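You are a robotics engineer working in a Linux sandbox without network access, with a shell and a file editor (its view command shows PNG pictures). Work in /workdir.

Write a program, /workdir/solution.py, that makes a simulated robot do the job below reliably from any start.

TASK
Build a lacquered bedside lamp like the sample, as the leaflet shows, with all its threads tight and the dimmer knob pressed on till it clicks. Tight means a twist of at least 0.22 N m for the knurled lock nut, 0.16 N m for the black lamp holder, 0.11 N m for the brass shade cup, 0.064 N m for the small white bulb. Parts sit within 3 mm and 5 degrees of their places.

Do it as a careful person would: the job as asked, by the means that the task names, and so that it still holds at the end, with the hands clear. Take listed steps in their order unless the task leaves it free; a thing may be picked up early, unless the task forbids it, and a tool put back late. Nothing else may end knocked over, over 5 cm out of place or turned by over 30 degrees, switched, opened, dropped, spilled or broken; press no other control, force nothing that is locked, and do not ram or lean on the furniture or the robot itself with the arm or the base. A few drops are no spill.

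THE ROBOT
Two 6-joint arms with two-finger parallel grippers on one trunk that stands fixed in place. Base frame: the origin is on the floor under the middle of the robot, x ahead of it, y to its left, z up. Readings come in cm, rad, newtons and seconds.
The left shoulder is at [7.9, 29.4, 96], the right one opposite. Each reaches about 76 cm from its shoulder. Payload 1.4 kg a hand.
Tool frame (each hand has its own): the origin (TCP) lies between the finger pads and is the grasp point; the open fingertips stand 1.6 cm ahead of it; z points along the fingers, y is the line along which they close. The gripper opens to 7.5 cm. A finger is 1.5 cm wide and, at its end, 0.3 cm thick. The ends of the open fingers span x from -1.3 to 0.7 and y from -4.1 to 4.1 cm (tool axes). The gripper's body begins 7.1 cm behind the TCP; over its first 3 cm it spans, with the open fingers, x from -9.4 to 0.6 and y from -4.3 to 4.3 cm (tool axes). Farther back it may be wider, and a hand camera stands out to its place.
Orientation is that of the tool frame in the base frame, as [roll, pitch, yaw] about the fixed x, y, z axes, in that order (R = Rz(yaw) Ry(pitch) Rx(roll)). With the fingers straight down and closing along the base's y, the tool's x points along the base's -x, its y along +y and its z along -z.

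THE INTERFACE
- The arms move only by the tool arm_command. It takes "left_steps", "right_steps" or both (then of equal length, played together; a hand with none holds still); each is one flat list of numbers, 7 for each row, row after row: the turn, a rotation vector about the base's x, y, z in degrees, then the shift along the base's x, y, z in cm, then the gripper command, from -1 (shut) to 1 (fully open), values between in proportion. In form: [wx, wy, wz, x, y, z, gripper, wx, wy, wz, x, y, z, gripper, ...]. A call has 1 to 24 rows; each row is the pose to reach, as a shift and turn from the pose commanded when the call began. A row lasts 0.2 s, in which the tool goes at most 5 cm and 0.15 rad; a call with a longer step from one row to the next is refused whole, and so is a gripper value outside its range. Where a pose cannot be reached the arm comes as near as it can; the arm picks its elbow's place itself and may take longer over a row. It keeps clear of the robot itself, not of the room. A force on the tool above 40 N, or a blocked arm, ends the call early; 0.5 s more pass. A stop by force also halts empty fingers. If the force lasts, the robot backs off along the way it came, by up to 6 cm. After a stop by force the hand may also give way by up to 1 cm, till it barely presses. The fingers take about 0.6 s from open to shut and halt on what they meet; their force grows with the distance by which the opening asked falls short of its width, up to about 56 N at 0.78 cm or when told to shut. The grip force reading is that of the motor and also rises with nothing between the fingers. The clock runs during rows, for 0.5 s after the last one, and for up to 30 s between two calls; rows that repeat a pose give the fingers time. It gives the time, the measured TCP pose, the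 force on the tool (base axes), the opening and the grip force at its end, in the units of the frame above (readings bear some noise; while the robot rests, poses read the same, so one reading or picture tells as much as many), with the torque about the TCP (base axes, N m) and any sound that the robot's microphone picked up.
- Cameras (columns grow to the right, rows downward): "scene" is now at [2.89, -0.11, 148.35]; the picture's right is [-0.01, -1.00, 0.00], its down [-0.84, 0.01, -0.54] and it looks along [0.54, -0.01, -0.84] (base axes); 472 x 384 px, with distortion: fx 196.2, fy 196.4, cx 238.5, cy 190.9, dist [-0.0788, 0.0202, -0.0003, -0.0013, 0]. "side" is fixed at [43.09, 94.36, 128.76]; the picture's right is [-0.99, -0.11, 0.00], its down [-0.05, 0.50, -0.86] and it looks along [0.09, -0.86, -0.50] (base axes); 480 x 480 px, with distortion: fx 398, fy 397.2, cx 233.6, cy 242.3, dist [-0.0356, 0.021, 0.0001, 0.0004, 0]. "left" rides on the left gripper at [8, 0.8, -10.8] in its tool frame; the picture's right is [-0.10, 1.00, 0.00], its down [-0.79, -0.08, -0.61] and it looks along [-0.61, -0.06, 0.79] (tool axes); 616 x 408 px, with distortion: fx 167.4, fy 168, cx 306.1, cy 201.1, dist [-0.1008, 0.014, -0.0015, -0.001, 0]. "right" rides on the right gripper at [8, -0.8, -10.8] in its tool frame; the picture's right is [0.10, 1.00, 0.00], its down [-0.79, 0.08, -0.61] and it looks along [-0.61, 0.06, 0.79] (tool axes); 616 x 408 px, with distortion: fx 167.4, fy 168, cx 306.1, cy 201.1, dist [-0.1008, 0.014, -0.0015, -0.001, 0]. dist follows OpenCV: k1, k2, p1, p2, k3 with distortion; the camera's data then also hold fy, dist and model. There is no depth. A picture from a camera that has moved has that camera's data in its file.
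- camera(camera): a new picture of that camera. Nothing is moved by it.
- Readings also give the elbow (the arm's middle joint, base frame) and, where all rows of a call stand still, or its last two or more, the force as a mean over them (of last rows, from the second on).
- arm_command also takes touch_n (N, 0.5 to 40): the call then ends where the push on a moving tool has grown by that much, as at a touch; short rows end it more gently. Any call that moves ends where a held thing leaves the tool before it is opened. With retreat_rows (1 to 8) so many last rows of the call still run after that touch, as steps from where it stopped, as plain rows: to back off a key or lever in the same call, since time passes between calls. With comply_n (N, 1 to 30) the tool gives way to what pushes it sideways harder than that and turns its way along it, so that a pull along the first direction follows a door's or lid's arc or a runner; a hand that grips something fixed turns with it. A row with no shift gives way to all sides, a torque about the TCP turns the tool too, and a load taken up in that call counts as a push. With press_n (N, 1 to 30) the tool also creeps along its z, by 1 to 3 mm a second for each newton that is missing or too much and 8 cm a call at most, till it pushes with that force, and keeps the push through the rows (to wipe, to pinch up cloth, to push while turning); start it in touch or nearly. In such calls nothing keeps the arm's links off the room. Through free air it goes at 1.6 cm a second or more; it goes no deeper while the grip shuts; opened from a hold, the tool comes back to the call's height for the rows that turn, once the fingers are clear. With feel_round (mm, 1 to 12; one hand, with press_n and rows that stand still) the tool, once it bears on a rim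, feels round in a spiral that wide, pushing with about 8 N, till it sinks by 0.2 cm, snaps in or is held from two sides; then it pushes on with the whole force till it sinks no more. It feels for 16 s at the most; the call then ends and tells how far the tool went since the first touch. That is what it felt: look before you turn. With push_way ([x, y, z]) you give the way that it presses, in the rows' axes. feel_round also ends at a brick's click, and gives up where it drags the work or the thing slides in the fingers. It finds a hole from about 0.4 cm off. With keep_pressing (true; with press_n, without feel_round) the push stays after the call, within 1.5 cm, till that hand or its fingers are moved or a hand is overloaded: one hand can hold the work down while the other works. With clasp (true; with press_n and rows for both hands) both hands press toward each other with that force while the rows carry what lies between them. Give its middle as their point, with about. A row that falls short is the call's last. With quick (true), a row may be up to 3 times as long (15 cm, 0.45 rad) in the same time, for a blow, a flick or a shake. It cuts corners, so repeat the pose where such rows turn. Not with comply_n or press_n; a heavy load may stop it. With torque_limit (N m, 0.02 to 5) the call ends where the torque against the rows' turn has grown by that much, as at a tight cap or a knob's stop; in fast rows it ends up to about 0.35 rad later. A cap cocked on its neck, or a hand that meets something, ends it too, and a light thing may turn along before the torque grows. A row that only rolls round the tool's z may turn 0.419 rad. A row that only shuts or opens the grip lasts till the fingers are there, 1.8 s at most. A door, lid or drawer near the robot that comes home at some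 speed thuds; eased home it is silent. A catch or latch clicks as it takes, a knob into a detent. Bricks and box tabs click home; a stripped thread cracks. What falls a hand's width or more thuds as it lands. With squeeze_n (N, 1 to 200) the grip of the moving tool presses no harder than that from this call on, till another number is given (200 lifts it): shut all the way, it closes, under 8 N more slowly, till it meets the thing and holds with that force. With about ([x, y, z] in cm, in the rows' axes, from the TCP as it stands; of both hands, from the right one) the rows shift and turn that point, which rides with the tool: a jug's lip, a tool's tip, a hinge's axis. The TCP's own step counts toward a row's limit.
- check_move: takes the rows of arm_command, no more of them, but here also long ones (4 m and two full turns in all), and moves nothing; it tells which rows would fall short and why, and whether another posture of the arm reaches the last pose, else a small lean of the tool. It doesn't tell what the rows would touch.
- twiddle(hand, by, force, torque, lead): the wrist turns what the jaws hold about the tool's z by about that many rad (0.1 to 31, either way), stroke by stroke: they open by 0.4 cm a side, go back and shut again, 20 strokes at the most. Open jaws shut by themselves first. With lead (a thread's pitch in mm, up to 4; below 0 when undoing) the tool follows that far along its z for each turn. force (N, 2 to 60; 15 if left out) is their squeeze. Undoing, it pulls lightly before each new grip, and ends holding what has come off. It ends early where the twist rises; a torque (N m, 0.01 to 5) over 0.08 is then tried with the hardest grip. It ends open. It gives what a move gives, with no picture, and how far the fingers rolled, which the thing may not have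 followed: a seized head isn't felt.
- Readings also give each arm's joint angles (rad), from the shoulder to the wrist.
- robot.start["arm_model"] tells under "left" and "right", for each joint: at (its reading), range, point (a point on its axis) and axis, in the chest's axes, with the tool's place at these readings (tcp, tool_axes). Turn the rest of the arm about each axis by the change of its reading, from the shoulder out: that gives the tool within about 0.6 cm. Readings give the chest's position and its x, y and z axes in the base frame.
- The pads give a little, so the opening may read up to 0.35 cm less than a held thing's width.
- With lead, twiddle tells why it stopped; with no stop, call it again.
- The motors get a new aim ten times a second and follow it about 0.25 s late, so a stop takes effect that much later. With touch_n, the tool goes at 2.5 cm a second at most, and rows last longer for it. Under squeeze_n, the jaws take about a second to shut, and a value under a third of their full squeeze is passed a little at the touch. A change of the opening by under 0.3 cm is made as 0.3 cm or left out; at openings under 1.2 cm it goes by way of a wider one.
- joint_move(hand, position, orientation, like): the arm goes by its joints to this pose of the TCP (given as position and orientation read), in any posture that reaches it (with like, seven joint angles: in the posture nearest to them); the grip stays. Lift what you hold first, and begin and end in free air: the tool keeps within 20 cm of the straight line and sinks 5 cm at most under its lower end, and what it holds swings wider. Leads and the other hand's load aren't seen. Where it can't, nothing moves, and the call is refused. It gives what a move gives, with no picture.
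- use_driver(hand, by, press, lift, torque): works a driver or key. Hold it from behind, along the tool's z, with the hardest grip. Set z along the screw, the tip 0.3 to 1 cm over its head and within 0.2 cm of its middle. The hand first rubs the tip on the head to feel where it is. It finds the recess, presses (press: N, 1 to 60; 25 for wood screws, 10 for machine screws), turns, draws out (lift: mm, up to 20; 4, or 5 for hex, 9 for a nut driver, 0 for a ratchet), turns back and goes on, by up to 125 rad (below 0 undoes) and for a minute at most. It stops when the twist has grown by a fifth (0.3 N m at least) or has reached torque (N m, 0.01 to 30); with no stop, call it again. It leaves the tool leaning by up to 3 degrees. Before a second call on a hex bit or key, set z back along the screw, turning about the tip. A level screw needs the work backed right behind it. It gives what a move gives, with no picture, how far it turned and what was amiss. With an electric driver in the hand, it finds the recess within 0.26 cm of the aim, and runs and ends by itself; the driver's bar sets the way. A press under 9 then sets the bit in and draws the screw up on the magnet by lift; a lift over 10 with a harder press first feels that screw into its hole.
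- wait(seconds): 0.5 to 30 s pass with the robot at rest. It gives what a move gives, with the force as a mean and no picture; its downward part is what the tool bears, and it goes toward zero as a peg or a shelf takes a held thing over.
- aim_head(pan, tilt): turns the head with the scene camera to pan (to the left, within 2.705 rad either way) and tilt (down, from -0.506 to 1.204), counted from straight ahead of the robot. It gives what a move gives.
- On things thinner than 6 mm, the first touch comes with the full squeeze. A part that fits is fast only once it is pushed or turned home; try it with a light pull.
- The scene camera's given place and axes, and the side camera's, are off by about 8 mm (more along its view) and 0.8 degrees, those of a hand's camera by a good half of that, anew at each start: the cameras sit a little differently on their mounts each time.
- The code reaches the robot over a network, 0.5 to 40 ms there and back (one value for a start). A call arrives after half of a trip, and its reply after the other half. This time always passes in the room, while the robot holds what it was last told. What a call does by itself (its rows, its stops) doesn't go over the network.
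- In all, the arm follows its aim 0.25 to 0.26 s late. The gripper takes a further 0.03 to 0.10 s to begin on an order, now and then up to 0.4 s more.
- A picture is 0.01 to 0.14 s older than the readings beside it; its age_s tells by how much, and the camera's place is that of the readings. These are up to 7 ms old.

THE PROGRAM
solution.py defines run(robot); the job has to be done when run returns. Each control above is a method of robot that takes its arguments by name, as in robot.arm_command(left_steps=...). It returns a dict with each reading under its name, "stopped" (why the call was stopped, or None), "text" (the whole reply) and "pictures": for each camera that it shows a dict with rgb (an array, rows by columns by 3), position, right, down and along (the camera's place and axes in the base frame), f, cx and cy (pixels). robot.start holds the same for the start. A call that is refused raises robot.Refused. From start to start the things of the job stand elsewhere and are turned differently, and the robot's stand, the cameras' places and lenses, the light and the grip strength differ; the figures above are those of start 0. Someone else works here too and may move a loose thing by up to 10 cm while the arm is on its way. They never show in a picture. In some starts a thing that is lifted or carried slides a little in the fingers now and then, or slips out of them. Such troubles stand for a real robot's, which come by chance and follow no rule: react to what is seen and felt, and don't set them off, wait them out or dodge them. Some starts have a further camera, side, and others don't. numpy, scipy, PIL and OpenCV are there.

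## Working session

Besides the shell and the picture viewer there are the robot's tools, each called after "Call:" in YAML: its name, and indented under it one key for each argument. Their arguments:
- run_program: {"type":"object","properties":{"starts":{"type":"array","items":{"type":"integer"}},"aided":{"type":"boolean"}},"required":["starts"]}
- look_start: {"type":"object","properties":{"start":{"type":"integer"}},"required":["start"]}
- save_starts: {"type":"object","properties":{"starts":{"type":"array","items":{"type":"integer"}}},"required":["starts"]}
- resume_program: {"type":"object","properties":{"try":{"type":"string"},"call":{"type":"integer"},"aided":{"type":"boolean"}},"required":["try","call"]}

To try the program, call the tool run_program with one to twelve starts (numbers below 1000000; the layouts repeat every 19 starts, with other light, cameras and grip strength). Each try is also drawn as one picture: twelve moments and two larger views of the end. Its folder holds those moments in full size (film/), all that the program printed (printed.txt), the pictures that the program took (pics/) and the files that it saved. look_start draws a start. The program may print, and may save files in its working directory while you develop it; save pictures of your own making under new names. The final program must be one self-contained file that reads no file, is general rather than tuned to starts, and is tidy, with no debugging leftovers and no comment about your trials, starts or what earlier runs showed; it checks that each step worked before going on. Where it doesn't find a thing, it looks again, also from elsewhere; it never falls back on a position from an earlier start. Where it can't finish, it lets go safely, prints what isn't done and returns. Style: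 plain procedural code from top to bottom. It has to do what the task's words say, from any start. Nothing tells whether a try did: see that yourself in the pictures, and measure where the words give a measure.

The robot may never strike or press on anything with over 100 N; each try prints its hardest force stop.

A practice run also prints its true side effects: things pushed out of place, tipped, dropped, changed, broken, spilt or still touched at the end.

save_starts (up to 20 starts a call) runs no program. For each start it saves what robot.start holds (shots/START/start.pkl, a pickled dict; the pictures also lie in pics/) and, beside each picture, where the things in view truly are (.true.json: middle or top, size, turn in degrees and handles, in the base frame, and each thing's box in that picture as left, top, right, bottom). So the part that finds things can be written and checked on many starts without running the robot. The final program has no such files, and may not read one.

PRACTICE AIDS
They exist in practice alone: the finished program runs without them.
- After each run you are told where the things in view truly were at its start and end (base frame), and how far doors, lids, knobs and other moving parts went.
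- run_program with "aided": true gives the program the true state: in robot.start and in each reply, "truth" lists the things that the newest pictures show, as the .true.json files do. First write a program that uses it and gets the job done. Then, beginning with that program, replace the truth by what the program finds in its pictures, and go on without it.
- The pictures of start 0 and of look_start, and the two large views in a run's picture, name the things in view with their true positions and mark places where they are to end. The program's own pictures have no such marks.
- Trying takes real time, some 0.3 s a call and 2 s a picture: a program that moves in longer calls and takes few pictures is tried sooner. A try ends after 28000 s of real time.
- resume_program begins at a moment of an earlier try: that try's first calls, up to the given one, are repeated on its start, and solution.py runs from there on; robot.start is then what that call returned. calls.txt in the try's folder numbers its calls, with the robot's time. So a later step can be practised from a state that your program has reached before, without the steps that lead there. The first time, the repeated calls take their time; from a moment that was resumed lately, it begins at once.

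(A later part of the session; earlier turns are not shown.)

```bash
cd /workdir && cat src/30_vision.py | sed -n 291,560p
```

```text
def shows_colour(pictures, kind, pose):
    cloud = clouds(kind)[0]
    return colour_share(pictures, KINDS[kind][0], apply(pose, cloud.mean(0) + 0.75 * (cloud - cloud.mean(0))[::5]))


def known_outlines(picture, leave_out=None):
    """The colour and outline of each piece of the known things."""
    return [(KINDS[thing["kind"]][0], line) for thing in placed_things() if thing is not leave_out
            for line in outlines(picture, thing["kind"], room_pose(thing, picture["tools"])[0]) if line]


def hiding(picture, kind, pose):
    """The known outlines within which that of a thing in this frame cannot be made out."""
    cloud, eye = apply(pose, clouds(kind)[0]), picture["pose"][:3, 3]
    distance, lowest = np.linalg.norm(cloud.mean(0) - eye), cloud[:, 2].min()
    return [line for colour, line in picture["known"] if colour == KINDS[kind][0]
            or line[0][:, 2].max() > lowest + 0.5 and np.linalg.norm(line[0] - eye, axis=1).min() < distance]


def fit_outline(pictures, kind, pose, freedom, reaches=(5, 3, 2, 1.5)):
    """Shifts and turns a frame, as the columns of freedom allow, till a thing of that kind fits the pictures.

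    Gives how well it fits then, and the frame."""
    others = [hiding(picture, kind, pose) for picture in pictures]
    for reach in reaches:
        results = [compare(picture, kind, outlines(picture, kind, pose), lines, reach) for picture, lines in zip(pictures, others)]
        if not any(results):
            return 0.0, pose
        gaps, contrast, slopes = (np.concatenate(part) for part in zip(*filter(None, results)))
        weights = trust(gaps, contrast, reach)
        if weights.mean() < 0.12:
            return 0.0, pose
        slopes = np.c_[slopes[:, :3], slopes[:, 3:] - np.cross(pose[:3, 3], slopes[:, :3])] @ freedom
        step = -freedom @ np.linalg.solve(slopes.T @ (slopes * weights[:, None]) + np.eye(6), slopes.T @ (weights * gaps))
        pose = frame(pose[:3, 3] + step[:3], turn(step[3:]) @ pose[:3, :3])
    return weights.sum() / (len(weights) + 15) * min(1, 0.2 + 1.5 * shows_colour(pictures, kind, pose)), pose


def best_of(fits):
    return max(fits, key=lambda fit: fit[0], default=(0.0, None))


def try_kind(pictures, kind, point):
    """Fits an upright thing on the table near a point. The sample differs from the bare base by its shade."""
    score, pose = fit_outline(pictures, kind, frame([*point[:2], TABLE]), np.diag([1.0, 1, 0, 0, 0, 0]))
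    if kind in ("base", "sample") and score > 0 and not STATE["calibrated"]:
        shaded = colour_share(pictures, "yellow", apply(pose, np.linspace(21 * UP, 27 * UP, 10))) > 0.35
        score *= shaded == (kind == "sample")
    return score, pose


def follow_up(pictures, thing, sigma):
    """Looks round about a thing's believed place, in case it has moved by about sigma. Gives its new frame, or None."""
    kind, carrier, pose = thing["kind"], carrier_of(thing)[0], room_pose(thing)[0]
    freedom = np.kron(np.eye(2), carrier[:3, :3]) * sigma
    for picture in pictures:
        picture["known"] = known_outlines(picture, thing)
    doubtful = thing.get("fallen") and thing["on"] in HANDS and len(pictures) > 1 and kind not in EITHER_WAY_UP
    near = fit_outline(pictures, kind, pose, 0.2 * freedom, (3, 2, 1.5))
    far = best_of(fit_outline(pictures, kind, start, freedom, (reach, reach, 5, 3, 2, 1.5))
                  for start in [pose] + [upside_down(kind, pose)] * bool(doubtful) for reach in (6, 12))
    log("    follow", thing["name"], near[0], far[0], (np.linalg.inv(pose) @ far[1])[:3, 2:].T.ravel(), level=2)  #D
    if far[0] > max(near[0] + 0.08, 0.25):
        log("  MOVED", thing["name"], near[0], far[0], far[1][:3, 3] - pose[:3, 3], far[1][:3, 2], level=0)  #D
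        return np.linalg.inv(carrier) @ far[1]
    return None


def colour_votes(pictures, colour, layer):
    """For each point of a level layer, the share of the pictures that show a colour there which no known thing accounts for."""
    votes, count = np.zeros(layer.shape[:2], np.float32), 0.7
    for picture in pictures:
        pixels, valid = seen_from_above(picture, layer, [
            line for own_colour, line in picture["known"] if own_colour == colour or line[0][:, 2].max() > layer[0, 0, 2]])
        masks = colour_masks(sample(picture["colours"], pixels))
        glossy_black = ~np.any([masks[name] for name in ("table", *HUES)], axis=0)
        votes += valid & (glossy_black if colour == "black" else masks[colour])
        count = count + valid
    return votes / count


def coloured_places(pictures, kind):
    """The points over the table, the likeliest first, round which a kind's colour shows that was not there at first."""
    grid, size, scores = GRID[::2, ::2] + np.array([0.6, 1.5, 3.0, 4.0])[:, None, None, None] * UP, radius_of(kind), []
    for layer in grid:
        now, before = (colour_votes(each, KINDS[kind][0], layer) for each in (pictures, STATE["first pictures"]))
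        new = np.maximum(now - cv2.dilate(before, np.ones((3, 3))), 0) ** 2
        scores.append(cv2.GaussianBlur(new, (0, 0), size) - 0.6 * cv2.GaussianBlur(new, (0, 0), 4 * size))
    scores, places = np.array(scores), []
    while scores.max() > 0.04 and len(places) < 4:
        places.append(grid[np.unravel_index(scores.argmax(), scores.shape)])
        scores[np.linalg.norm((grid - places[-1])[..., :2], axis=-1) < 1.5 * size + 1] = 0
    return places


def resting_pose(kind, point, tilt, heading, floor=TABLE):
    """The frame of a thing that lies on a floor with its middle over a point and its axis tilted toward a heading."""
    pose = frame(rotation=Rotation.from_euler("ZY", [heading, tilt], degrees=True).as_matrix())
    points = apply(pose, np.vstack(clouds(kind)))
    pose[:3, 3] = np.r_[point[:2] - 0.5 * height_of(kind) * pose[:2, 2], floor - points[:, 2].min()]
    return pose


def find_fallen(pictures, thing):
    """Looks for a thing in any way that it may have come to rest: upright, upside down, on its side, or on or against another."""
    kind, fits = thing["kind"], []
    for picture in pictures:
        picture["known"] = known_outlines(picture)
    flat, free = np.array([1, 1, 0, 0, 0, 0]), np.array([1, 1, 0.5, 0.15, 0.15, 0.15])
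    for point in coloured_places(pictures, kind):
        views = [picture for picture in pictures if sample(picture["free"], project(picture, point + CIRCLE[::8])).all()]
        views = sorted(views, key=lambda picture: np.linalg.norm(picture["pose"][:3, 3] - point))[:8]
        floor = max(TABLE, point[2] - height_of(kind) / 2)
        starts = [(resting_pose(kind, point, tilt, 0), flat, 0.03 * (tilt > 0)) for tilt in (0, 180)]
        starts += [(resting_pose(kind, point, tilt, 0, floor), free, 0.08 + 0.03 * (tilt > 0)) for tilt in (0, 180)]
        starts += [(resting_pose(kind, point, tilt, heading), free, 0.1) for tilt in (35, 90, 140) for heading in range(0, 360, 45)]
        for pose, freedom, doubt in starts:
            score, pose = fit_outline(views, kind, pose, np.diag(freedom), (7, 5, 4, 3, 2, 1.5))
            if points_of(thing, pose)[:, 2].min() > TABLE - 0.35:
                fits.append((score - doubt, pose, 0.3 * freedom))
    STATE["fits"] = fits  #D
    score, *found = best_of(fits)
    log("  fallen", thing["name"], score, found[0] is not None and (found[0][:3, 3], found[0][:3, 2]), level=0)  #D
    if score > 0.3:
        put(thing, *found)
        thing["fallen"] = True


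def find_bulb(pictures, near=None):
    """The frame of the lying bulb, or None. It is bluer than the table and its shadow, and its cap is darker than its glass."""
    colours, valid = top_view(pictures, 1.3)
    light = colours.mean(2).clip(0.5, 1.3)
    blue = ((colours[..., 2] - colours[..., :2].mean(2)) / light).clip(-0.02, 0.07)
    odd = (np.ptp(colours, axis=2) > 0.2).astype(np.float32) + 0.3 * ~valid
    if near is not None:
        odd += np.linalg.norm(GRID[..., :2] - near[:2], axis=2) > 7
    offsets, best = np.moveaxis(np.mgrid[-20:21, -20:21] * 0.25, 0, -1), (0.0, None)
    for heading in np.radians(np.arange(0, 360, 4)):
        along, across = offsets @ [np.cos(heading), np.sin(heading)], offsets @ [-np.sin(heading), np.cos(heading)]
        size = np.hypot(along / 2.0, across / 1.25)
        glass, cap = np.clip(5 - 5 * size, 0, 1), np.clip(2.8 - 4 * np.maximum(abs(along - 2.85), abs(across)), 0, 1)
        ring = ((size > 1.15) & (size < 1.9) | (np.hypot(along - 2.85, across) < 1.8)) & (np.hypot(along - 2.7, across) > 1.1) & (size > 1.15)
        glass, cap, ring = (part / part.sum() for part in (glass, cap, ring))
        score = sum(np.tanh(cv2.filter2D(image, -1, kernel) / scale) for image, kernel, scale in (
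            (blue, glass - ring, 0.06), (blue, cap - ring, 0.08), (light, glass - ring, 0.4), (light, glass - cap, 0.5)))
        score -= 2 * cv2.filter2D(odd, -1, glass + ring)
        cell = np.unravel_index(score.argmax(), score.shape)
        if score[cell] > best[0]:
            weights = np.exp(30 * (score - score[cell]))
            best = score[cell], lying_bulb((GRID * weights[..., None]).sum((0, 1)) / weights.sum(), heading)
    STATE["bulb score"] = best[0]  #D
    return best[1] if best[0] > 0.9 else None


def find_pin(pictures):
    """The frame of the knob's pin on the lamp's base, or None. Unlike a glare spot it stands out at one place in all pictures."""
    best, base = (0.0, None), room_pose(first("base"))[0]
    for heading in np.arange(125, 235, 0.5):
        pose, scores = frame(4.7 * level_way(heading) + 2.5 * UP), []
        for picture in pictures:
            line, = outlines(picture, "pin", base @ pose)
            if line is not None and sample(picture["free"], line[1]).all():
                middle = line[1].mean(0)
                inside, outside = (sample(picture["colours"], middle + size * (line[1] - middle))[0] for size in (0.55, 1.5))
                ground = np.median(outside, axis=0)
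                scores.append(np.linalg.norm(inside - ground, axis=1).mean() - np.linalg.norm(outside - ground, axis=1).mean())
        score = np.sqrt(np.maximum(scores, 0)).sum() / (len(scores) + 1)
        best = max(best, (score, pose), key=lambda each: each[0])
    log("  pin", best[0], best[1] is not None and best[1][:3, 3])  #D
    return best[1] if best[0] > 0.15 else None


def search(pictures, wanted):
    """Looks in the pictures for the wanted upright things, and places those that it finds."""
    kinds, fits, sites = sorted({thing["kind"] for thing in wanted}), [], []
    spots = [spot for spot in find_spots(pictures)
             if all(np.linalg.norm(spot["point"][:2] - other[:2]) > 1 for other in STATE["clutter"])]
    for picture in pictures:
        picture["known"] = known_outlines(picture)
    for kind in kinds:
        for spot in find_spots(pictures, 3.9) if kind == "shade" else spots:
            views = [p for p in pictures if p["pose"][2, 3] - TABLE > 0.35 * np.linalg.norm(p["pose"][:3, 3] - spot["point"])]
            glaring = spot["colour"] == "white" and kind in ("disc", "spacer", "nut", "cup")
            if (spot["colour"] in (KINDS[kind][0], "any") or glaring) and 0.5 < spot["radius"] / radius_of(kind) < 2:
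                fits.append((*try_kind(views, kind, spot["point"]), kind))
    for score, pose, kind in sorted(fits, key=lambda fit: -fit[0]):
        gaps = [np.linalg.norm(site["place"] - pose[:3, 3]) for site in sites]
        near = [(gap, site) for gap, site in zip(gaps, sites) if gap < site["radius"] + 0.7 * radius_of(kind)]
        if not near:
            sites.append({"place": pose[:3, 3], "radius": radius_of(kind), kind: (score, pose)})
        elif near[0][0] < 1.5:
            near[0][1].setdefault(kind, (score, pose))
    STATE["sites"] = sites if len(wanted) > 10 else STATE.get("sites")  #D
    scores = np.array([[site.get(thing["kind"], [0])[0] for site in sites] for thing in wanted]).reshape(len(wanted), -1)
    for row, column in zip(*linear_sum_assignment(scores, maximize=True)):
        if scores[row, column] > 0.25:
            put(wanted[row], sites[column][wanted[row]["kind"]][1], [0.5, 0.5, 0, 0, 0, 0])


def missing_things():
    return [thing for thing in THINGS if thing["anchor"] is None and thing["kind"] != "bulb"]


def fit_of(pictures, thing):
    """How well a thing's outline fitted the pictures when the belief was last adjusted to them."""
    matches = np.array([picture["match"].get(thing["name"], (0, 0)) for picture in pictures])
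    return matches[:, 0] @ matches[:, 1] / (matches[:, 1].sum() + 5)


def first_sight(pictures):
    """Finds all things, and with them the errors of the arms and cameras."""
    THINGS[:] = [dict(name=f"{kind} {k}", kind=kind, level=level, anchor=None, on="table")
                 for k, (kind, level) in enumerate(PARTS + [("base", 0), ("sample", 0)])]
    start = dict(BELIEF)
    align(pictures)
    for _ in range(2):
        for thing in THINGS:
            lose(thing)
        for _ in range(2):
            if missing_things():
                search(pictures, missing_things())
        size = len(start["mean"])
        mean, cov = BELIEF["mean"].copy(), BELIEF["cov"].copy()
        mean[:size], cov[:size, :size] = start["mean"], start["cov"]
        adjust(pictures, (4, 3, 2, 1.5), (mean, np.linalg.inv(cov)))
    place_bulb(pictures)
    known = obstacles()
    STATE["clutter"] = [[*spot["point"][:2], spot["radius"], TABLE + 2.3, TABLE] for spot in find_spots(pictures)
                        if spot["colour"] != "white" and room_around(spot["point"], known) > 1.5]
    for picture in pictures:
        picture["known"] = known_outlines(picture)
    STATE.update({"calibrated": True, "first pictures": pictures})


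def place_bulb(pictures):
    bulb = first("bulb")
    if bulb["on"] == "table":
        lose(bulb)
        pose = find_bulb(pictures)
        if pose is not None:
            put(bulb, pose, [0] * 6)


def second_sight(pictures):
    """Finds out which things on the table are no longer where they were, and where they are now."""
    before = [(thing, pose_of(thing)) for thing in placed_things() if thing["on"] == "table" and thing["kind"] != "bulb"]
    for thing, _ in before:
        loosen(thing["name"], [0.1, 0.1, 0, 0, 0, 0])
    adjust(pictures)
    for thing, _ in before:
        if fit_of(pictures, thing) < 0.3:
            log("  gone", thing["name"], fit_of(pictures, thing), level=0)  #D
            lose(thing)
    for thing in missing_things()[::-1]:
        if thing["level"]:
            find_fallen(pictures, thing)
        if thing["anchor"] is None:
            search(pictures, [thing])
    for thing, pose in before:
        if thing["anchor"] is None:
            put(thing, pose, [0.3, 0.3, 0, 0, 0, 0])
    adjust(pictures)
    place_bulb(pictures)
```

```bash
cd /workdir && cat src/40_moves.py
```

```text
# ---------------------------------------------------------------- moving the arms

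class Trouble(Exception):
    """A step has not gone as it should."""


def send(hand, commands, **options):
    """Plays a list of motor commands."""
    arm = ARM[hand]
    rows, last = [], arm["command"]
    for q in commands:
        before, after = chain(hand, last)[0], chain(hand, q)[0]
        count = int(max(np.linalg.norm(after[:3, 3] - before[:3, 3]) / 4.6,
                        np.linalg.norm(turn_of(after[:3, :3] @ before[:3, :3].T)) / 0.14)) + 1
        rows += list(np.linspace(last, q, count + 1)[1:])
        last = q
    for batch in np.array_split(rows, (len(rows) + 23) // 24):
        origin, steps = chain(hand, arm["command"])[0], []
        for q in batch:
            pose = chain(hand, q)[0]
            steps += [*np.degrees(turn_of(pose[:3, :3] @ origin[:3, :3].T)), *(pose[:3, 3] - origin[:3, 3]), arm["grip"]]
        try:
            reply = STATE["robot"].arm_command(**{hand + "_steps": [float(number) for number in steps]}, **options)
        except STATE["robot"].Refused as refusal:
            raise Trouble(f"a move was refused: {refusal}") from refusal
        read(reply)
        arm["command"] = batch[-1]
        if reply["stopped"] or "out of reach" in reply["text"]:
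            for each in HANDS if reply["stopped"] else [hand]:
                hold_still(each)
            raise Trouble(reply["stopped"] or f"the {hand} arm fell short of its place")


def hold_still(hand):
    """After a call that ended early: sees to it that the commanded pose is the one that the arm is in."""
    arm, reply = ARM[hand], STATE["reply"]
    arm["command"], arm["adrift"] = arm["motor"], True
    with contextlib.suppress(STATE["robot"].Refused):
        read(STATE["robot"].joint_move(hand=hand, position=list(reply[hand + "_position"]),
                                       orientation=list(reply[hand + "_orientation"]), like=list(reply[hand + "_joint angles"])))
        arm["adrift"] = False


def lead(hand, step):
    """By how much the commands have to lead the joints for them to move that way against their friction."""
    forward, backward = ARM[hand]["friction"]
    return np.where(step > 0, forward, -backward)


def follow(hand, path, rest=1, **options):
    """Sets the jaws as they are wanted, then takes the arm along a list of motor angles."""
    arm = ARM[hand]
    last, commands = arm["motor"], [arm["command"]]
    for q in path:
        moving = np.abs(q - last) > 0.0008
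        commands.append(np.where(moving, q + lead(hand, q - last), commands[-1]))
        last = np.where(moving, q, last)
    send(hand, commands + commands[-1:] * rest, **options)


def eased(count):
    return (1 - np.cos(np.arange(1, count + 1) * np.pi / count)) / 2


def row_count(before, after, pace):
    distance, angle = np.linalg.norm(after[:3, 3] - before[:3, 3]), np.linalg.norm(turn_of(after[:3, :3] @ before[:3, :3].T))
    return int(max(distance / 2.8, angle / 0.08) / pace) + 3


def sweep(hand, a, b):
    """A smooth path from one posture to another."""
    count = max(row_count(chain(hand, a)[0], chain(hand, b)[0], 1.0), int(np.abs(b - a).max() / 0.08) + 3)
    return a + eased(count)[:, None] * (b - a)


def trace(hand, poses, **options):
    """Takes the tool through a list of frames."""
    path = [ARM[hand]["motor"]]
    for pose in poses:
        path.append(reach(hand, pose, path[-1], 0.025))
        if path[-1] is None:
            raise Trouble(f"the {hand} arm cannot reach along its way")
    follow(hand, path[1:], **options)


def glide(hand, goal, pace=0.5):
    """Takes the tool to a frame along a straight line."""
    start = tool_now(hand)
    shift, twist = goal[:3, 3] - start[:3, 3], turn_of(goal[:3, :3] @ start[:3, :3].T)
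    trace(hand, [frame(start[:3, 3] + share * shift, turn(share * twist) @ start[:3, :3])
                 for share in eased(row_count(start, goal, pace))])


def back_off(hand):
    glide(hand, tool_now(hand) @ frame([0, 0, -6]))


def relax(hand):
    """Commands the posture that the arm is in, so that friction holds it and it does not creep."""
    send(hand, [ARM[hand]["motor"]])


def settle(hand, point, goal, across, upright, tries=14):
    """Brings a point that rides with the tool near enough to the goal, with as few joints as will do.

    Joints jump when they break loose, so for a small step a joint backs off and comes again. Friction holds the others."""
    arm, scale = ARM[hand], 1 / np.array([across, across, upright])
    for _ in range(tries):
        place = apply(tool_now(hand), point)
        error = (goal - place) * scale
        log("    settle", goal - place, (arm["command"] - arm["motor"]) * 1000, level=2)  #D
        if max(np.hypot(*error[:2]), abs(error[2])) < 1:
            return True
        _, axes, points = chain(hand, arm["motor"])
        levers = np.cross(axes, place - points) * scale
        for joints in ([3], [4], [3, 4], [1], [1, 3], [1, 4], [1, 3, 4]):
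            step = np.zeros(6)
            step[joints] = np.linalg.lstsq(levers[joints].T, error, rcond=None)[0]
            if np.linalg.norm(error - step @ levers) < 0.7:
                break
        moving, small = step != 0, (step != 0) & (np.abs(step) < 0.5 * FRICTION)
        way, target = np.where(small, 1, np.sign(step)), arm["motor"] + step
        command = target + moving * lead(hand, way)
        back = np.where(small, target + 1.9 * lead(hand, -way), arm["motor"])
        send(hand, [back, back] * int(small.any()) + [(back + 3 * command) / 4, command, command])
        lag = np.clip(way * (command - arm["motor"]), 0.5 * FRICTION, 1.8 * FRICTION)
        for k in joints:
            arm["friction"][int(way[k] < 0), k] += 0.3 * (lag[k] - arm["friction"][int(way[k] < 0), k])
    return False


def sink(hand, depth):
    """Lowers the tool by the shoulder alone, which bears only lightly on whatever is in the way."""
    arm = ARM[hand]
    tool, axes, points = chain(hand, arm["motor"])
    step = -depth / np.cross(axes[1], tool[:3, 3] - points[1])[2] * np.eye(6)[1]
    command = arm["motor"] + lead(hand, step) * np.eye(6)[1]
    send(hand, [command + share * step for share in (0, 0.4, 0.8, 1, 1)])


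def wiggle(hand, size):
    """Circles the wrist's commands, so that a thing that bears lightly on a rim slides about on it."""
    arm = ARM[hand]
    middle = arm["command"] + [0, 0, 0, 0.012, 0, 0]
    circle = [middle + size * min(1, 0.4 + angle / 8) * np.array([0, 0, 0, 0.045 * np.sin(angle), 0.033 * np.cos(angle), 0])
              for angle in np.arange(0, 13, np.pi / 3)]
    send(hand, circle + [arm["command"]])


def grip_for(width):
    return float(np.clip(width / 3.75 - 1, -1, 1))


def set_jaws(hand, width, **options):
    """Opens or shuts the fingers to a width."""
    arm = ARM[hand]
    if np.abs(arm["command"] - arm["motor"]).max() > 0.005:
        relax(hand)
    arm["grip"] = grip_for(width)
    send(hand, [arm["command"]] * 2, **options)


# ---------------------------------------------------------------- keeping clear

def spread(corners, count):
    """Points along all lines between the corners."""
    a, b = np.triu_indices(len(corners), 1)
    return np.vstack([corners, *np.linspace(corners[a], corners[b], count + 2)[1:-1]])


def hand_points(hand, width):
    """Points all over a hand and what it holds, in the tool frame."""
    pieces = [spread(piece, 4) for piece in fingers(width)] + [spread(piece, 2) for piece in BODY]
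    for thing in placed_things():
        if thing["on"] == hand:
            pieces += [apply(pose_of(thing), cloud[::4]) for cloud in clouds(thing["kind"])]
    return np.vstack(pieces)


def arm_cylinders(hand, q):
    """Upright cylinders that hold an arm in this posture."""
    tool, _, joints = chain(hand, q + value(hand + " offset"), stand_of(hand))
    places = np.vstack([apply(tool, [[0, 0, 0], [-2, 0, -4], [-4.5, 0, -8], [8.9, 0, -12]]), joints[4:], np.linspace(joints[1], joints[3], 8),
                        np.linspace(joints[2], joints[3], 5)])
    radii = np.r_[4, 5, 5.5, 2.5, np.full(len(places) - 4, 5.0)]
    return np.c_[places[:, :2], radii, places[:, 2] + radii, places[:, 2] - radii]


def other(hand):
    return HANDS[hand == "left"]


def clearance(hand, q, points, cylinders, floor=TABLE):
    """How far an arm in this posture keeps from the cylinders and the table."""
    tool, _, joints = chain(hand, q + value(hand + " offset"), stand_of(hand))
    spine = np.vstack([np.linspace(joints[k], joints[k + 1], count) for k, count in ((2, 8), (3, 3), (4, 3))])
    places = np.vstack([apply(tool, points), spine])
    thickness = np.r_[np.zeros(len(points)), np.full(len(spine), 4.5)]
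    beside = np.hypot(places[:, :1] - cylinders[:, 0], places[:, 1:2] - cylinders[:, 1]) - cylinders[:, 2]
    beyond = np.maximum(places[:, 2:] - cylinders[:, 3], cylinders[:, 4] - places[:, 2:])
    gaps = np.minimum(np.maximum(beside, beyond).min(1, initial=99), places[:, 2] - floor)
    offsets = places[:len(points)] - joints[0]
    return min((gaps - thickness).min(), np.maximum(np.hypot(*offsets.T[:2]) - 15, offsets[:, 2] - 3).min())


def find_way(hand, goal, room):
    """Postures from the present one to the goal with a clear way between them, or None."""
    arm, cylinders = ARM[hand], np.vstack([obstacles(), arm_cylinders(other(hand), ARM[other(hand)]["motor"])])
    start, points = arm["motor"], hand_points(hand, max(arm["width"], 3.75 * (arm["grip"] + 1)))
    ends = [(chain(hand, q)[0][:3, 3], clearance(hand, q, points, cylinders) - 0.3) for q in (start, goal)]

    def is_clear(a, b):
        for q in np.linspace(a, b, int(np.abs(b - a).max() / 0.035) + 3)[1:-1]:
            place = chain(hand, q)[0][:3, 3]
            if clearance(hand, q, points, cylinders) < min(room, *(gap + 0.2 * np.linalg.norm(place - end) for end, gap in ends)):
                return False
        return True

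    if is_clear(start, goal):
        return [start, goal]
    chance, (low, high) = STATE["chance"], arm["range"].T
    scatter = chance.uniform(0.1, 0.7, (600, 1)) * chance.normal(size=(600, 6)) * [0.5, 1, 1, 0.7, 0.3, 0.1]
    vias = np.clip(start + chance.uniform(size=(600, 1)) * (goal - start) + scatter, low + [0.1, 0.1, 0.5, 0.1, 0.5, 0.1], high - 0.1)
    for via in sorted(vias, key=lambda q: np.linalg.norm(q - start) + np.linalg.norm(q - goal)):
        if chain(hand, via)[0][0, 3] > 20 and clearance(hand, via, points, cylinders) > room and is_clear(via, goal) and is_clear(start, via):
            log("    via", chain(hand, via)[0][:3, 3], level=2)  #D
            return [start, via, goal]
    return None


def arms_gap(hand, goal):
    return clearance(hand, goal, hand_points(hand, 7.5), arm_cylinders(other(hand), ARM[other(hand)]["motor"]), 0)


def travel(hand, goal, room=3.0):
    """Takes an arm to a posture along a clear way; for the working arm the other one makes room."""
    if goal is None:
        raise Trouble(f"the {hand} arm cannot reach its place")
    way = find_way(hand, goal, room) if arms_gap(hand, goal) > 1 else None
    if way is None and hand == STATE["busy"]:
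        park(other(hand))
    way = way or find_way(hand, goal, room) or find_way(hand, goal, 1.0)
    if way is None:
        raise Trouble(f"the {hand} arm finds no clear way")
    follow(hand, [q for a, b in zip(way, way[1:]) for q in sweep(hand, a, b)])
    if ARM[hand].get("adrift"):
        hold_still(hand)


def shoulder_bearing(hand, point):
    """The heading from an arm's shoulder to a point, in degrees."""
    return heading_of(point - apply(ARM[hand]["chest"], ARM[hand]["point"][0]))


def hand_heading(hand):
    return wrapped(heading_of(tool_now(hand)[:3, 1]) - 90)


def side_of(hand):
    return 1 if hand == "left" else -1


def within_reach(hand, goal):
    return np.linalg.norm(apply(goal, [-4, 0, -13]) - apply(ARM[hand]["chest"], ARM[hand]["point"][1])) < 62


def posture_for(hand, goal):
    """Motor angles for a tool frame with the elbow up, or None."""
    return reach(hand, goal, np.array([-np.radians(shoulder_bearing(hand, goal[:3, 3])), 0.9, 1.3, 0.5, 1.57, 0]))


def side_pose(hand, x, y, z, tilt, heading):
    """A tool frame as given for the left hand, mirrored for the right one."""
    return hand_pose([x, y * side_of(hand), z], tilt, heading * side_of(hand))


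def parking_posture(hand):
    return posture_for(hand, side_pose(hand, 22, 42, 99, 10, -15))


def is_parked(hand):
    return np.abs(parking_posture(hand) - ARM[hand]["motor"]).max() < 0.15


def park(hand):
    if not is_parked(hand):
        travel(hand, parking_posture(hand))
```

```bash
cd /workdir && cat src/50_pick.py
```

```text
# ---------------------------------------------------------------- looking

# Places of the left hand from which the table is looked over: x, y, z, tilt and heading.
VIEWS = [(36, 40, 97, 5, 5), (46, 36, 97, 20, -15), (46, 20, 98, 40, 15), (42, 9, 97, 20, -10), (33, 14, 97, 0, -45),
         (46, 28, 99, 45, -40), (22, 42, 99, 10, -15)]
# By how much a thing may have moved unseen: on the table, between the fingers, and as it was let go on the lamp.
SHIFT, SLIDE, TOPPLE = [1.0, 1.0, 0, 0, 0, 0], [0.4, 0, 0.4, 0, 0.15, 0], [0.3, 0.3, 0.3, 0.1, 0.1, 0]


def whim(size):
    """Nothing at the first try; later something by chance, so that a step is not tried twice in just the same way."""
    return np.multiply(size, STATE["chance"].uniform(-1, 1, np.shape(size))) * (STATE["retries"] > 0)


def photograph(camera):
    return develop(STATE["robot"].camera(camera=camera)["pictures"][camera], camera)


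def look(cameras, suspects=(), reaches=(4, 2.5, 1.5)):
    """Takes pictures and fits the belief to them. The suspects are things that may have moved, each with by how much."""
    forget_wobbles()
    pictures = [photograph(camera) for camera in cameras]
    before = dict(BELIEF)
    adjust(pictures, reaches)
    for thing, sigma in suspects:
        pose = follow_up(pictures, thing, sigma)
        if pose is not None:
            BELIEF.update(before)
            put(thing, pose, 0.3 * np.array(sigma), thing["on"])
            before = dict(BELIEF)
            adjust(pictures, reaches)
    keep_pictures(pictures)  #D
    return pictures


def is_clear(hand, goal, room):
    return goal is not None and clearance(hand, goal, hand_points(hand, 7.5), obstacles()) > room


def survey():
    """Looks over the whole table with all cameras."""
    for hand in HANDS:
        park(hand)
    forget_wobbles()
    pictures = [photograph("scene")]
    for hand in HANDS:
        STATE["busy"], ARM[hand]["grip"] = hand, 1.0
        for view in VIEWS:
            goal = posture_for(hand, side_pose(hand, *(view + whim([3, 3, 0, 5, 10]))))
            if is_clear(hand, goal, 2.5):
                travel(hand, goal)
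                pictures.append(photograph(hand))
        park(hand)
    (second_sight if STATE["calibrated"] else first_sight)(pictures)
    keep_pictures(pictures[:1], pictures)  #D


def watch(hand, point):
    """Brings a hand to where its camera sees both a point on the lamp and the lamp's base, from its own side."""
    point = np.r_[point[:2], np.clip(point[2], TABLE + 8, TABLE + 23)]
    for back, swing in ((10, 15), (12, 15), (14, 0), (18, 0)):
        heading = shoulder_bearing(hand, point) - swing * side_of(hand)
        goal = posture_for(hand, hand_pose(point - back * level_way(heading) + 1.5 * UP, 40, heading))
        if is_clear(hand, goal, 1.0) and arms_gap(hand, goal) > 1.5:
            log("    watch", back, swing, arms_gap(hand, goal), level=2)  #D
            break
    if goal is None or np.abs(goal - ARM[hand]["motor"]).max() > 0.08:
        ARM[hand]["grip"] = 1.0
        travel(hand, goal)
        relax(hand)


# ---------------------------------------------------------------- choosing a grip

# For each kind: the width between the fingers, and the height over its foot of its waist, where the fingers take it.
GRIPS = {"cone": (5.6, 0.35), "disc": (4.7, 0.42), "red bead": (4.0, 0.9), "green bead": (4.0, 0.9), "blue bead": (4.0, 0.9),
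         "spacer": (2.5, 0.4), "vase": (5.3, 1.2), "neck": (3.6, 0.4), "nut": (2.9, 0.43), "holder": (3.0, 0.8),
         "cup": (5.6, 0.8), "bulb": (2.65, 3.3), "shade": (4.9, 3.9), "crown": (5.5, 1.0), "knob": (1.9, 0.95)}
# The least and the best tilt of the tool for putting a thing on.
LEANS = {**dict.fromkeys(GRIPS, (20, 42)), "bulb": (47, 75), "shade": (24, 52), "crown": (24, 48), "knob": (45, 50)}


def waist_of(thing):
    return apply(room_pose(thing)[0], GRIPS[thing["kind"]][1] * UP)


def grip_pose(thing, tilt, heading):
    """The tool frame in which the fingertips reach a little past a thing's waist, but the hand keeps above what it rests on."""
    waist, lowest = waist_of(thing), points_of(thing, room_pose(thing)[0])[:, 2].min()
    floor = TABLE if lowest < TABLE + 0.4 else lowest + 0.15 * (thing["on"] == "table")
    corner, middle = (0.7 if tilt > 0 else -0.5), 0.1 + 0.6 * np.tanh(tilt / 20)
    height = max(waist[2] - 0.6, floor + 0.13) + (corner - middle) * np.sin(np.radians(tilt))
    ahead = np.interp(tilt, [-30, 0, 45, 65], [-0.1, 0, 0.1, 0.45]) * level_way(heading)
    tool = hand_pose([*(waist + ahead)[:2], height], tilt, heading) @ frame([-middle, 0, -1.6])
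    return raised(tool, max(0, 0.45 - body_height(tool)))


def body_height(tool):
    return apply(tool, np.vstack(BODY))[:, 2].min() - TABLE


def drawn_up(tool, height):
    """A frame that is higher, and a little drawn back to spare the arm's reach."""
    return frame(height * (UP - 0.25 * tool[:3, 2] * [1, 1, 0])) @ tool


def hover_pose(thing, tool):
    return drawn_up(tool, points_of(thing, room_pose(thing)[0])[:, 2].max() - waist_of(thing)[2] + 3)


def held_frame(thing, tool):
    """A thing's frame in the tool's, once the jaws have shut on it and brought it square between them."""
    held, waist = np.linalg.inv(tool) @ room_pose(thing)[0], GRIPS[thing["kind"]][1] * UP
    middle, axis = apply(held, waist) * [1, 0, 1], held[:3, 2] * [1, 0, 1]
    axis /= np.linalg.norm(axis)
    held = frame(middle, np.c_[np.cross([0, 1, 0], axis), [0, 1, 0], axis]) @ frame(-waist)
    return upside_down(thing["kind"], held) if thing["kind"] in EITHER_WAY_UP and axis.sum() > 0 else held


def lean_of(held):
    """The tilt of the tool at which a thing, held in that frame of the tool's, is upright."""
    return np.degrees(np.arctan2(-held[0, 2], -held[2, 2]))


def upright_pose(held, foot, heading):
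    """The tool frame that holds a thing upright with its foot there."""
    rotation = hand_pose([0, 0, 0], lean_of(held), heading)[:3, :3]
    rotation = turn(np.cross(rotation @ held[:3, 2], UP)) @ rotation
    return frame(foot - rotation @ held[:3, 3], rotation)


def lamp_top():
    """The height of all that is built so far."""
    return max([ROD_TOP] + [pose_of(thing)[2, 3] + height_of(thing["kind"]) for thing in THINGS if thing["on"] == "base"])


def approach_pose(hand, thing, held):
    """The tool frame in which a held thing is upright a little over where it goes on."""
    if thing["kind"] == "knob":
        return upright_pose(held, pin_top() + 1.5 * UP, heading_of(on_lamp(0) - pin_top()) - 15 * side_of(hand))
    return upright_pose(held, on_lamp(lamp_top() + 2), shoulder_bearing(hand, on_lamp(0)))


def pin_top():
    return apply(room_pose(first("pin"))[0], height_of("pin") * UP)


def grip_options(thing):
    """The ways in which a hand may take a thing: a first cost, the lean that it gives, and hand, tilt, heading and opening."""
    kind, waist, axis, options = thing["kind"], waist_of(thing), room_pose(thing)[0][:3, 2], []
    for hand in HANDS:
        bearing = shoulder_bearing(hand, waist)
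        bias = 0.3 * (hand != STATE["busy"]) + max(0, -bearing * side_of(hand) - 50) / 10 + whim(0.5)
        swings = np.arange(-96, 97, 12) if abs(axis[2]) > 0.9 else np.arange(-180, 180, 12)
        for heading in [*(bearing + swings), heading_of(axis), heading_of(-axis)]:
            skew, pitch = abs(axis @ level_way(heading + 90)), np.degrees(np.arctan2(axis @ level_way(heading), axis[2]))
            cost = bias + abs(wrapped(heading - bearing)) / 40 + 4 * skew + 8 * skew ** 2 + whim(0.4)
            width = GRIPS[kind][0] + 4 * skew ** 2
            for tilt in [*range(-42, 42, 4), *range(42, 61, 2)] if skew < 0.2 or kind == "bulb" else ():
                lean = (tilt + pitch + 45) % 180 - 45 if kind in EITHER_WAY_UP else wrapped(tilt + pitch)
                options += [(cost + extra, lean, (hand, tilt, heading, min(width + slack, 7.5))) for extra, slack in ((0, 1.8), (0.8, 1.0))]
    return options


def strain(q):
    """What it costs that an arm is nearly stretched out in this posture; endless if there is none."""
    return np.inf if q is None else 5 * max(0, 0.8 - q[2])


def grip_cost(thing, cylinders, hand, tilt, heading, opening):
    """What it costs that an arm is stretched or close to other things in this grip; endless where it cannot be."""
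    tool = grip_pose(thing, tilt, heading)
    deep_enough = apply(tool, FINGER)[:, 2].min() < waist_of(thing)[2] - 0.1
    low = posture_for(hand, tool) if deep_enough and within_reach(hand, tool) else None
    if low is None:
        return np.inf
    gap = min(body_height(tool), clearance(hand, low, hand_points(hand, opening), cylinders, 0))
    if gap < -0.1 - 0.05 * STATE["retries"]:
        return np.inf
    return 4 * max(0, 1.2 - gap) + 30 * max(0, 0.3 - gap) + strain(reach(hand, hover_pose(thing, tool), low))


def cheapest(options, further_cost, limit):
    """The option that costs least, though under the limit, once its further cost is added; or None."""
    best = None
    for cost, option in sorted(options, key=lambda each: each[0]):
        if cost >= limit:
            break
        cost += further_cost(*option)
        if cost < limit:
            limit, best = cost, option
    STATE["cost"] = limit  #D
    return best


def plan_grip(thing):
    """The grip with which a thing can best be put on straight away, or None."""
    (least, best), cylinders = LEANS[thing["kind"]], obstacles([thing["name"]])

    def further_cost(hand, tilt, heading, opening):
        cost = grip_cost(thing, cylinders, hand, tilt, heading, opening)
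        if cost < np.inf:
            tool = approach_pose(hand, thing, held_frame(thing, grip_pose(thing, tilt, heading)))
            turned = turn_about(on_lamp(0), -np.radians(FLAT) * UP) @ tool if thing["kind"] in THREADS else tool
            cost += max(strain(posture_for(hand, tool)), strain(posture_for(hand, turned)))
        return cost

    return cheapest([(cost + abs(lean - best) / 10, grip) for cost, lean, grip in grip_options(thing) if least < lean < 96],
                    further_cost, 5)


def free_spots(thing, hand):
    """Places on the table with room around them and handy for that hand, the best first."""
    cylinders, shoulder = obstacles([thing["name"]]), apply(ARM[hand]["chest"], ARM[hand]["point"][0])
    spots = np.array([[x, y, TABLE] for x in range(36, 55, 3) for y in range(-42, 43, 3)])
    gaps = np.array([room_around(spot, cylinders) for spot in spots])
    costs = np.abs(np.linalg.norm((spots - shoulder)[:, :2], axis=1) - 39) / 4 - np.minimum(gaps, 9) + whim(np.ones(len(spots)))
    return [spots[k] for k in np.argsort(costs) if gaps[k] > radius_of(thing["kind"]) + 2][:8]


def setting_pose(thing, held, spot, tilt, heading):
    """The tool frame in which a held thing is over a spot and it or the hand all but touches the table."""
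    tool = hand_pose(spot, tilt, heading)
    lowest = min(points_of(thing, tool @ held)[:, 2].min(), apply(tool, FINGER)[:, 2].min())
    shift = (spot - apply(tool @ held, GRIPS[thing["kind"]][1] * UP)) * [1, 1, 0]
    return frame(shift + max(TABLE + 0.1 - lowest, 0.7 - body_height(tool)) * UP) @ tool


def resting_tilt(thing, lean):
    """The tilt of the tool at which a thing held with this lean would rest on the table: upright, or on its side for the bulb."""
    return lean - 90 * np.sign(lean) * (thing["kind"] == "bulb")


def plan_setting(thing, hand, held):
    """The tool frame in which a hand can best set a held thing down, so that it is handy next time; or None."""
    lean, cylinders, options = lean_of(held), obstacles([thing["name"]]), []
    level, points, spots = resting_tilt(thing, lean), hand_points(hand, GRIPS[thing["kind"]][0] + 1.4), free_spots(thing, hand)
    for tilt in {np.clip(level, -64, 80), *range(-64, 81, 8)}:
        drop = points_of(thing, setting_pose(thing, held, TABLE * UP, tilt, 0) @ held)[:, 2].min() - TABLE
        for rank, spot in enumerate(spots):
            for swing in range(-120, 121, 30):
                awkward = abs(wrapped(swing + 180 * (lean < 0))) / 30 if thing["kind"] == "bulb" else abs(swing) / 60
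                options.append((abs(level - tilt) / 8 + drop + awkward + rank / 8, (spot, tilt, shoulder_bearing(hand, spot) + swing)))

    def further_cost(*setting):
        tool = setting_pose(thing, held, *setting)
        low = posture_for(hand, tool) if within_reach(hand, tool) else None
        return strain(reach(hand, drawn_up(tool, 4), low)) if low is not None and clearance(hand, low, points, cylinders, 0) > 1 else np.inf

    setting = cheapest(options, further_cost, 20)
    log("  setting", thing["name"], hand, "lean", lean, setting, STATE["cost"])  #D
    return setting and setting_pose(thing, held, *setting)


def plan_shift(thing, leave_out=()):
    """The grip with which a thing can best be taken and set down elsewhere, or None."""
    cylinders, options = obstacles([thing["name"], *leave_out]), []
    for cost, lean, grip in grip_options(thing):
        level = resting_tilt(thing, lean)
        handy = abs(level) / 20 + 2 * (lean < 0) if thing["kind"] == "bulb" else abs(level - np.clip(level, -40, 52)) / 4
        options.append((cost + handy + abs(grip[1] - 20) / 100, grip))
    return cheapest(options, lambda *grip: grip_cost(thing, cylinders, *grip), 40)


# ---------------------------------------------------------------- picking up and setting down

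def come_down(hand, goal):
    """Brings the tool from just above onto a point, along the shoulder's arc."""
    tool, axes, points = chain(hand, ARM[hand]["motor"])
    arc = np.cross(axes[1], tool[:3, 3] - points[1])
    settle(hand, np.zeros(3), goal + 0.7 * arc / arc[2], 0.2, 0.3)
    settle(hand, np.zeros(3), goal, 0.17, 0.15)


def check_place(hand, thing):
    """Looks at a thing from close by, to see that it is still there and just where."""
    if (thing["kind"], thing["on"]) == ("bulb", "table"):
        near = waist_of(thing)
        lose(thing)
        pose = find_bulb(look([hand], reaches=(7, 4, 2.5, 1.5)), near)
        log("  bulb", STATE["bulb score"], near, pose is not None and (apply(pose, 3.6 * UP), heading_of(pose[:3, 2])))  #D
        if pose is None:
            raise Trouble("the bulb is not where it was")
        put(thing, pose, [0] * 6)
        return
    loosen(thing["name"], [0.1, 0.1, 0, 0, 0, 0])
    picture, = look([hand], [(thing, SHIFT)], (7, 4, 2.5, 1.5))
    pose = room_pose(thing)[0]
    fit = fit_outline([picture], thing["kind"], pose, np.zeros((6, 6)), (1.5,))[0]
    hidden = covered(outlines(picture, thing["kind"], pose)[0][1], [line for _, line in picture["known"]], 2.0).mean()
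    log("  hover", picture["match"].get(thing["name"]), fit, hidden, value(thing["name"])[:2], shows_colour([picture], thing["kind"], pose))  #D
    if hidden < 0.6 and fit < 0.15:
        lose(thing)
        raise Trouble(f"the {thing['kind']} is not where it was")


def grips(hand, thing):
    """Whether the shut fingers have the thing between them. The lying bulb may also be taken by its ends."""
    spare = 3.5 if thing["kind"] == "bulb" and thing["on"] != "base" else 0.5
    return -0.4 < ARM[hand]["width"] - GRIPS[thing["kind"]][0] < spare


def take_hold(hand, thing, squeeze):
    set_jaws(hand, 0, squeeze_n=squeeze)
    if not grips(hand, thing):
        log("  width", ARM[hand]["width"], level=0)  #D
        lose(thing)
        raise Trouble(f"the fingers did not shut on the {thing['kind']}")


def lift(hand, thing):
    """Lifts the held thing straight up, off the table or clear of the lamp."""
    pose, tool = room_pose(thing)[0], tool_now(hand)
    glide(hand, raised(tool, max(on_lamp(lamp_top() + 1.5)[2] - pose[2, 3], 0.5)) if off_axis(pose) < 2 else drawn_up(tool, 4))


def pick(thing, hand, tilt, heading, opening):
    """Takes a thing and lifts it. Tells whether it did; not if the thing is found to lie otherwise than thought."""
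    pose = room_pose(thing)[0]
    STATE["busy"], ARM[hand]["grip"] = hand, grip_for(opening)
    log("  pick", thing["name"], hand, tilt, heading - shoulder_bearing(hand, pose[:3, 3]), opening, STATE["cost"], pose[:3, 3], pose[:3, 2])  #D
    travel(hand, posture_for(hand, hover_pose(thing, grip_pose(thing, tilt, heading))))
    check_place(hand, thing)
    change = np.linalg.inv(pose) @ room_pose(thing)[0]
    if change[2, 2] < 0.93 or np.linalg.norm(apply(change, GRIPS[thing["kind"]][1] * UP) - GRIPS[thing["kind"]][1] * UP) > 2:
        return False
    glide(hand, drawn_up(grip_pose(thing, tilt, heading), 0.7))
    picture, = look([hand], [(thing, SHIFT)] * (thing["kind"] != "bulb"))
    log("  low", picture["match"].get(thing["name"]), value(thing["name"])[:2])  #D
    come_down(hand, grip_pose(thing, tilt, heading)[:3, 3])
    take_hold(hand, thing, 25 if thing["kind"] in ("bulb", "shade") else 40)
    sigma = [0.1, 0.05, 0.1, 0.005, 0.01, 0.005] if abs(pose[2, 2]) > 0.99 else [0.2, 0.15, 0.2, 0.04, 0.03, 0.04]
    put(thing, held_frame(thing, tool_now(hand)), sigma, hand)
    log("  gripped", ARM[hand]["width"], STATE["reply"][hand + "_gripper_force"], pose_of(thing)[:3, 3], pose_of(thing)[:3, 2])  #D
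    lift(hand, thing)
    picture, = look([hand])
    log("  lifted", picture["match"].get(thing["name"]), ARM[hand]["width"], value(thing["name"]))  #D
    return True


def set_down(hand, thing):
    """Sets a held thing down on a free spot of the table. One that is let go aslant has to be looked for again."""
    tool = plan_setting(thing, hand, pose_of(thing))
    if tool is None:
        raise Trouble(f"there is no place to set the {thing['kind']} down")
    travel(hand, posture_for(hand, drawn_up(tool, 4)))
    glide(hand, raised(tool, 0.7))
    come_down(hand, tool[:3, 3])
    pose, waist = room_pose(thing)[0], waist_of(thing)
    set_jaws(hand, ARM[hand]["width"] + 1.4)
    if thing["kind"] == "bulb":
        put(thing, lying_bulb(waist, np.radians(heading_of(-pose[:3, 2]))), [0] * 6)
    elif pose[2, 2] > 0.95 and pose[2, 3] < TABLE + 1.5:
        put(thing, frame([*pose[:2, 3], TABLE]), [0.2, 0.2, 0, 0, 0, 0])
    else:
        lose(thing)
    glide(hand, drawn_up(tool_now(hand), 4))


def in_the_way(thing):
    """The neighbour that keeps the hands from a thing, and the grip with which it can be shifted."""
    loose = [each for each in placed_things() if each["level"] and each["on"] == "table" and each is not thing]
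    for neighbour in sorted(loose, key=lambda each: np.linalg.norm(waist_of(each) - waist_of(thing)))[:4]:
        grip = plan_shift(thing, [neighbour["name"]]) and plan_shift(neighbour)
        if grip:
            return neighbour, grip
    raise Trouble(f"no hand can take the {thing['kind']}")


def fetch(thing):
    """Gets a thing into a hand that can put it on, by way of a handier place on the table if need be. Gives that hand."""
    for _ in range(7):
        if thing["anchor"] is None:
            raise Trouble(f"the {thing['kind']} is not to be seen")
        grip = plan_grip(thing)
        if grip:
            if pick(thing, *grip):
                return grip[0]
            continue
        grip = plan_shift(thing)
        shifted, grip = (thing, grip) if grip else in_the_way(thing)
        if pick(shifted, *grip):
            set_down(grip[0], shifted)
            if shifted["anchor"] is None:
                survey()
    raise Trouble(f"no hand gets a good hold of the {thing['kind']}")
```

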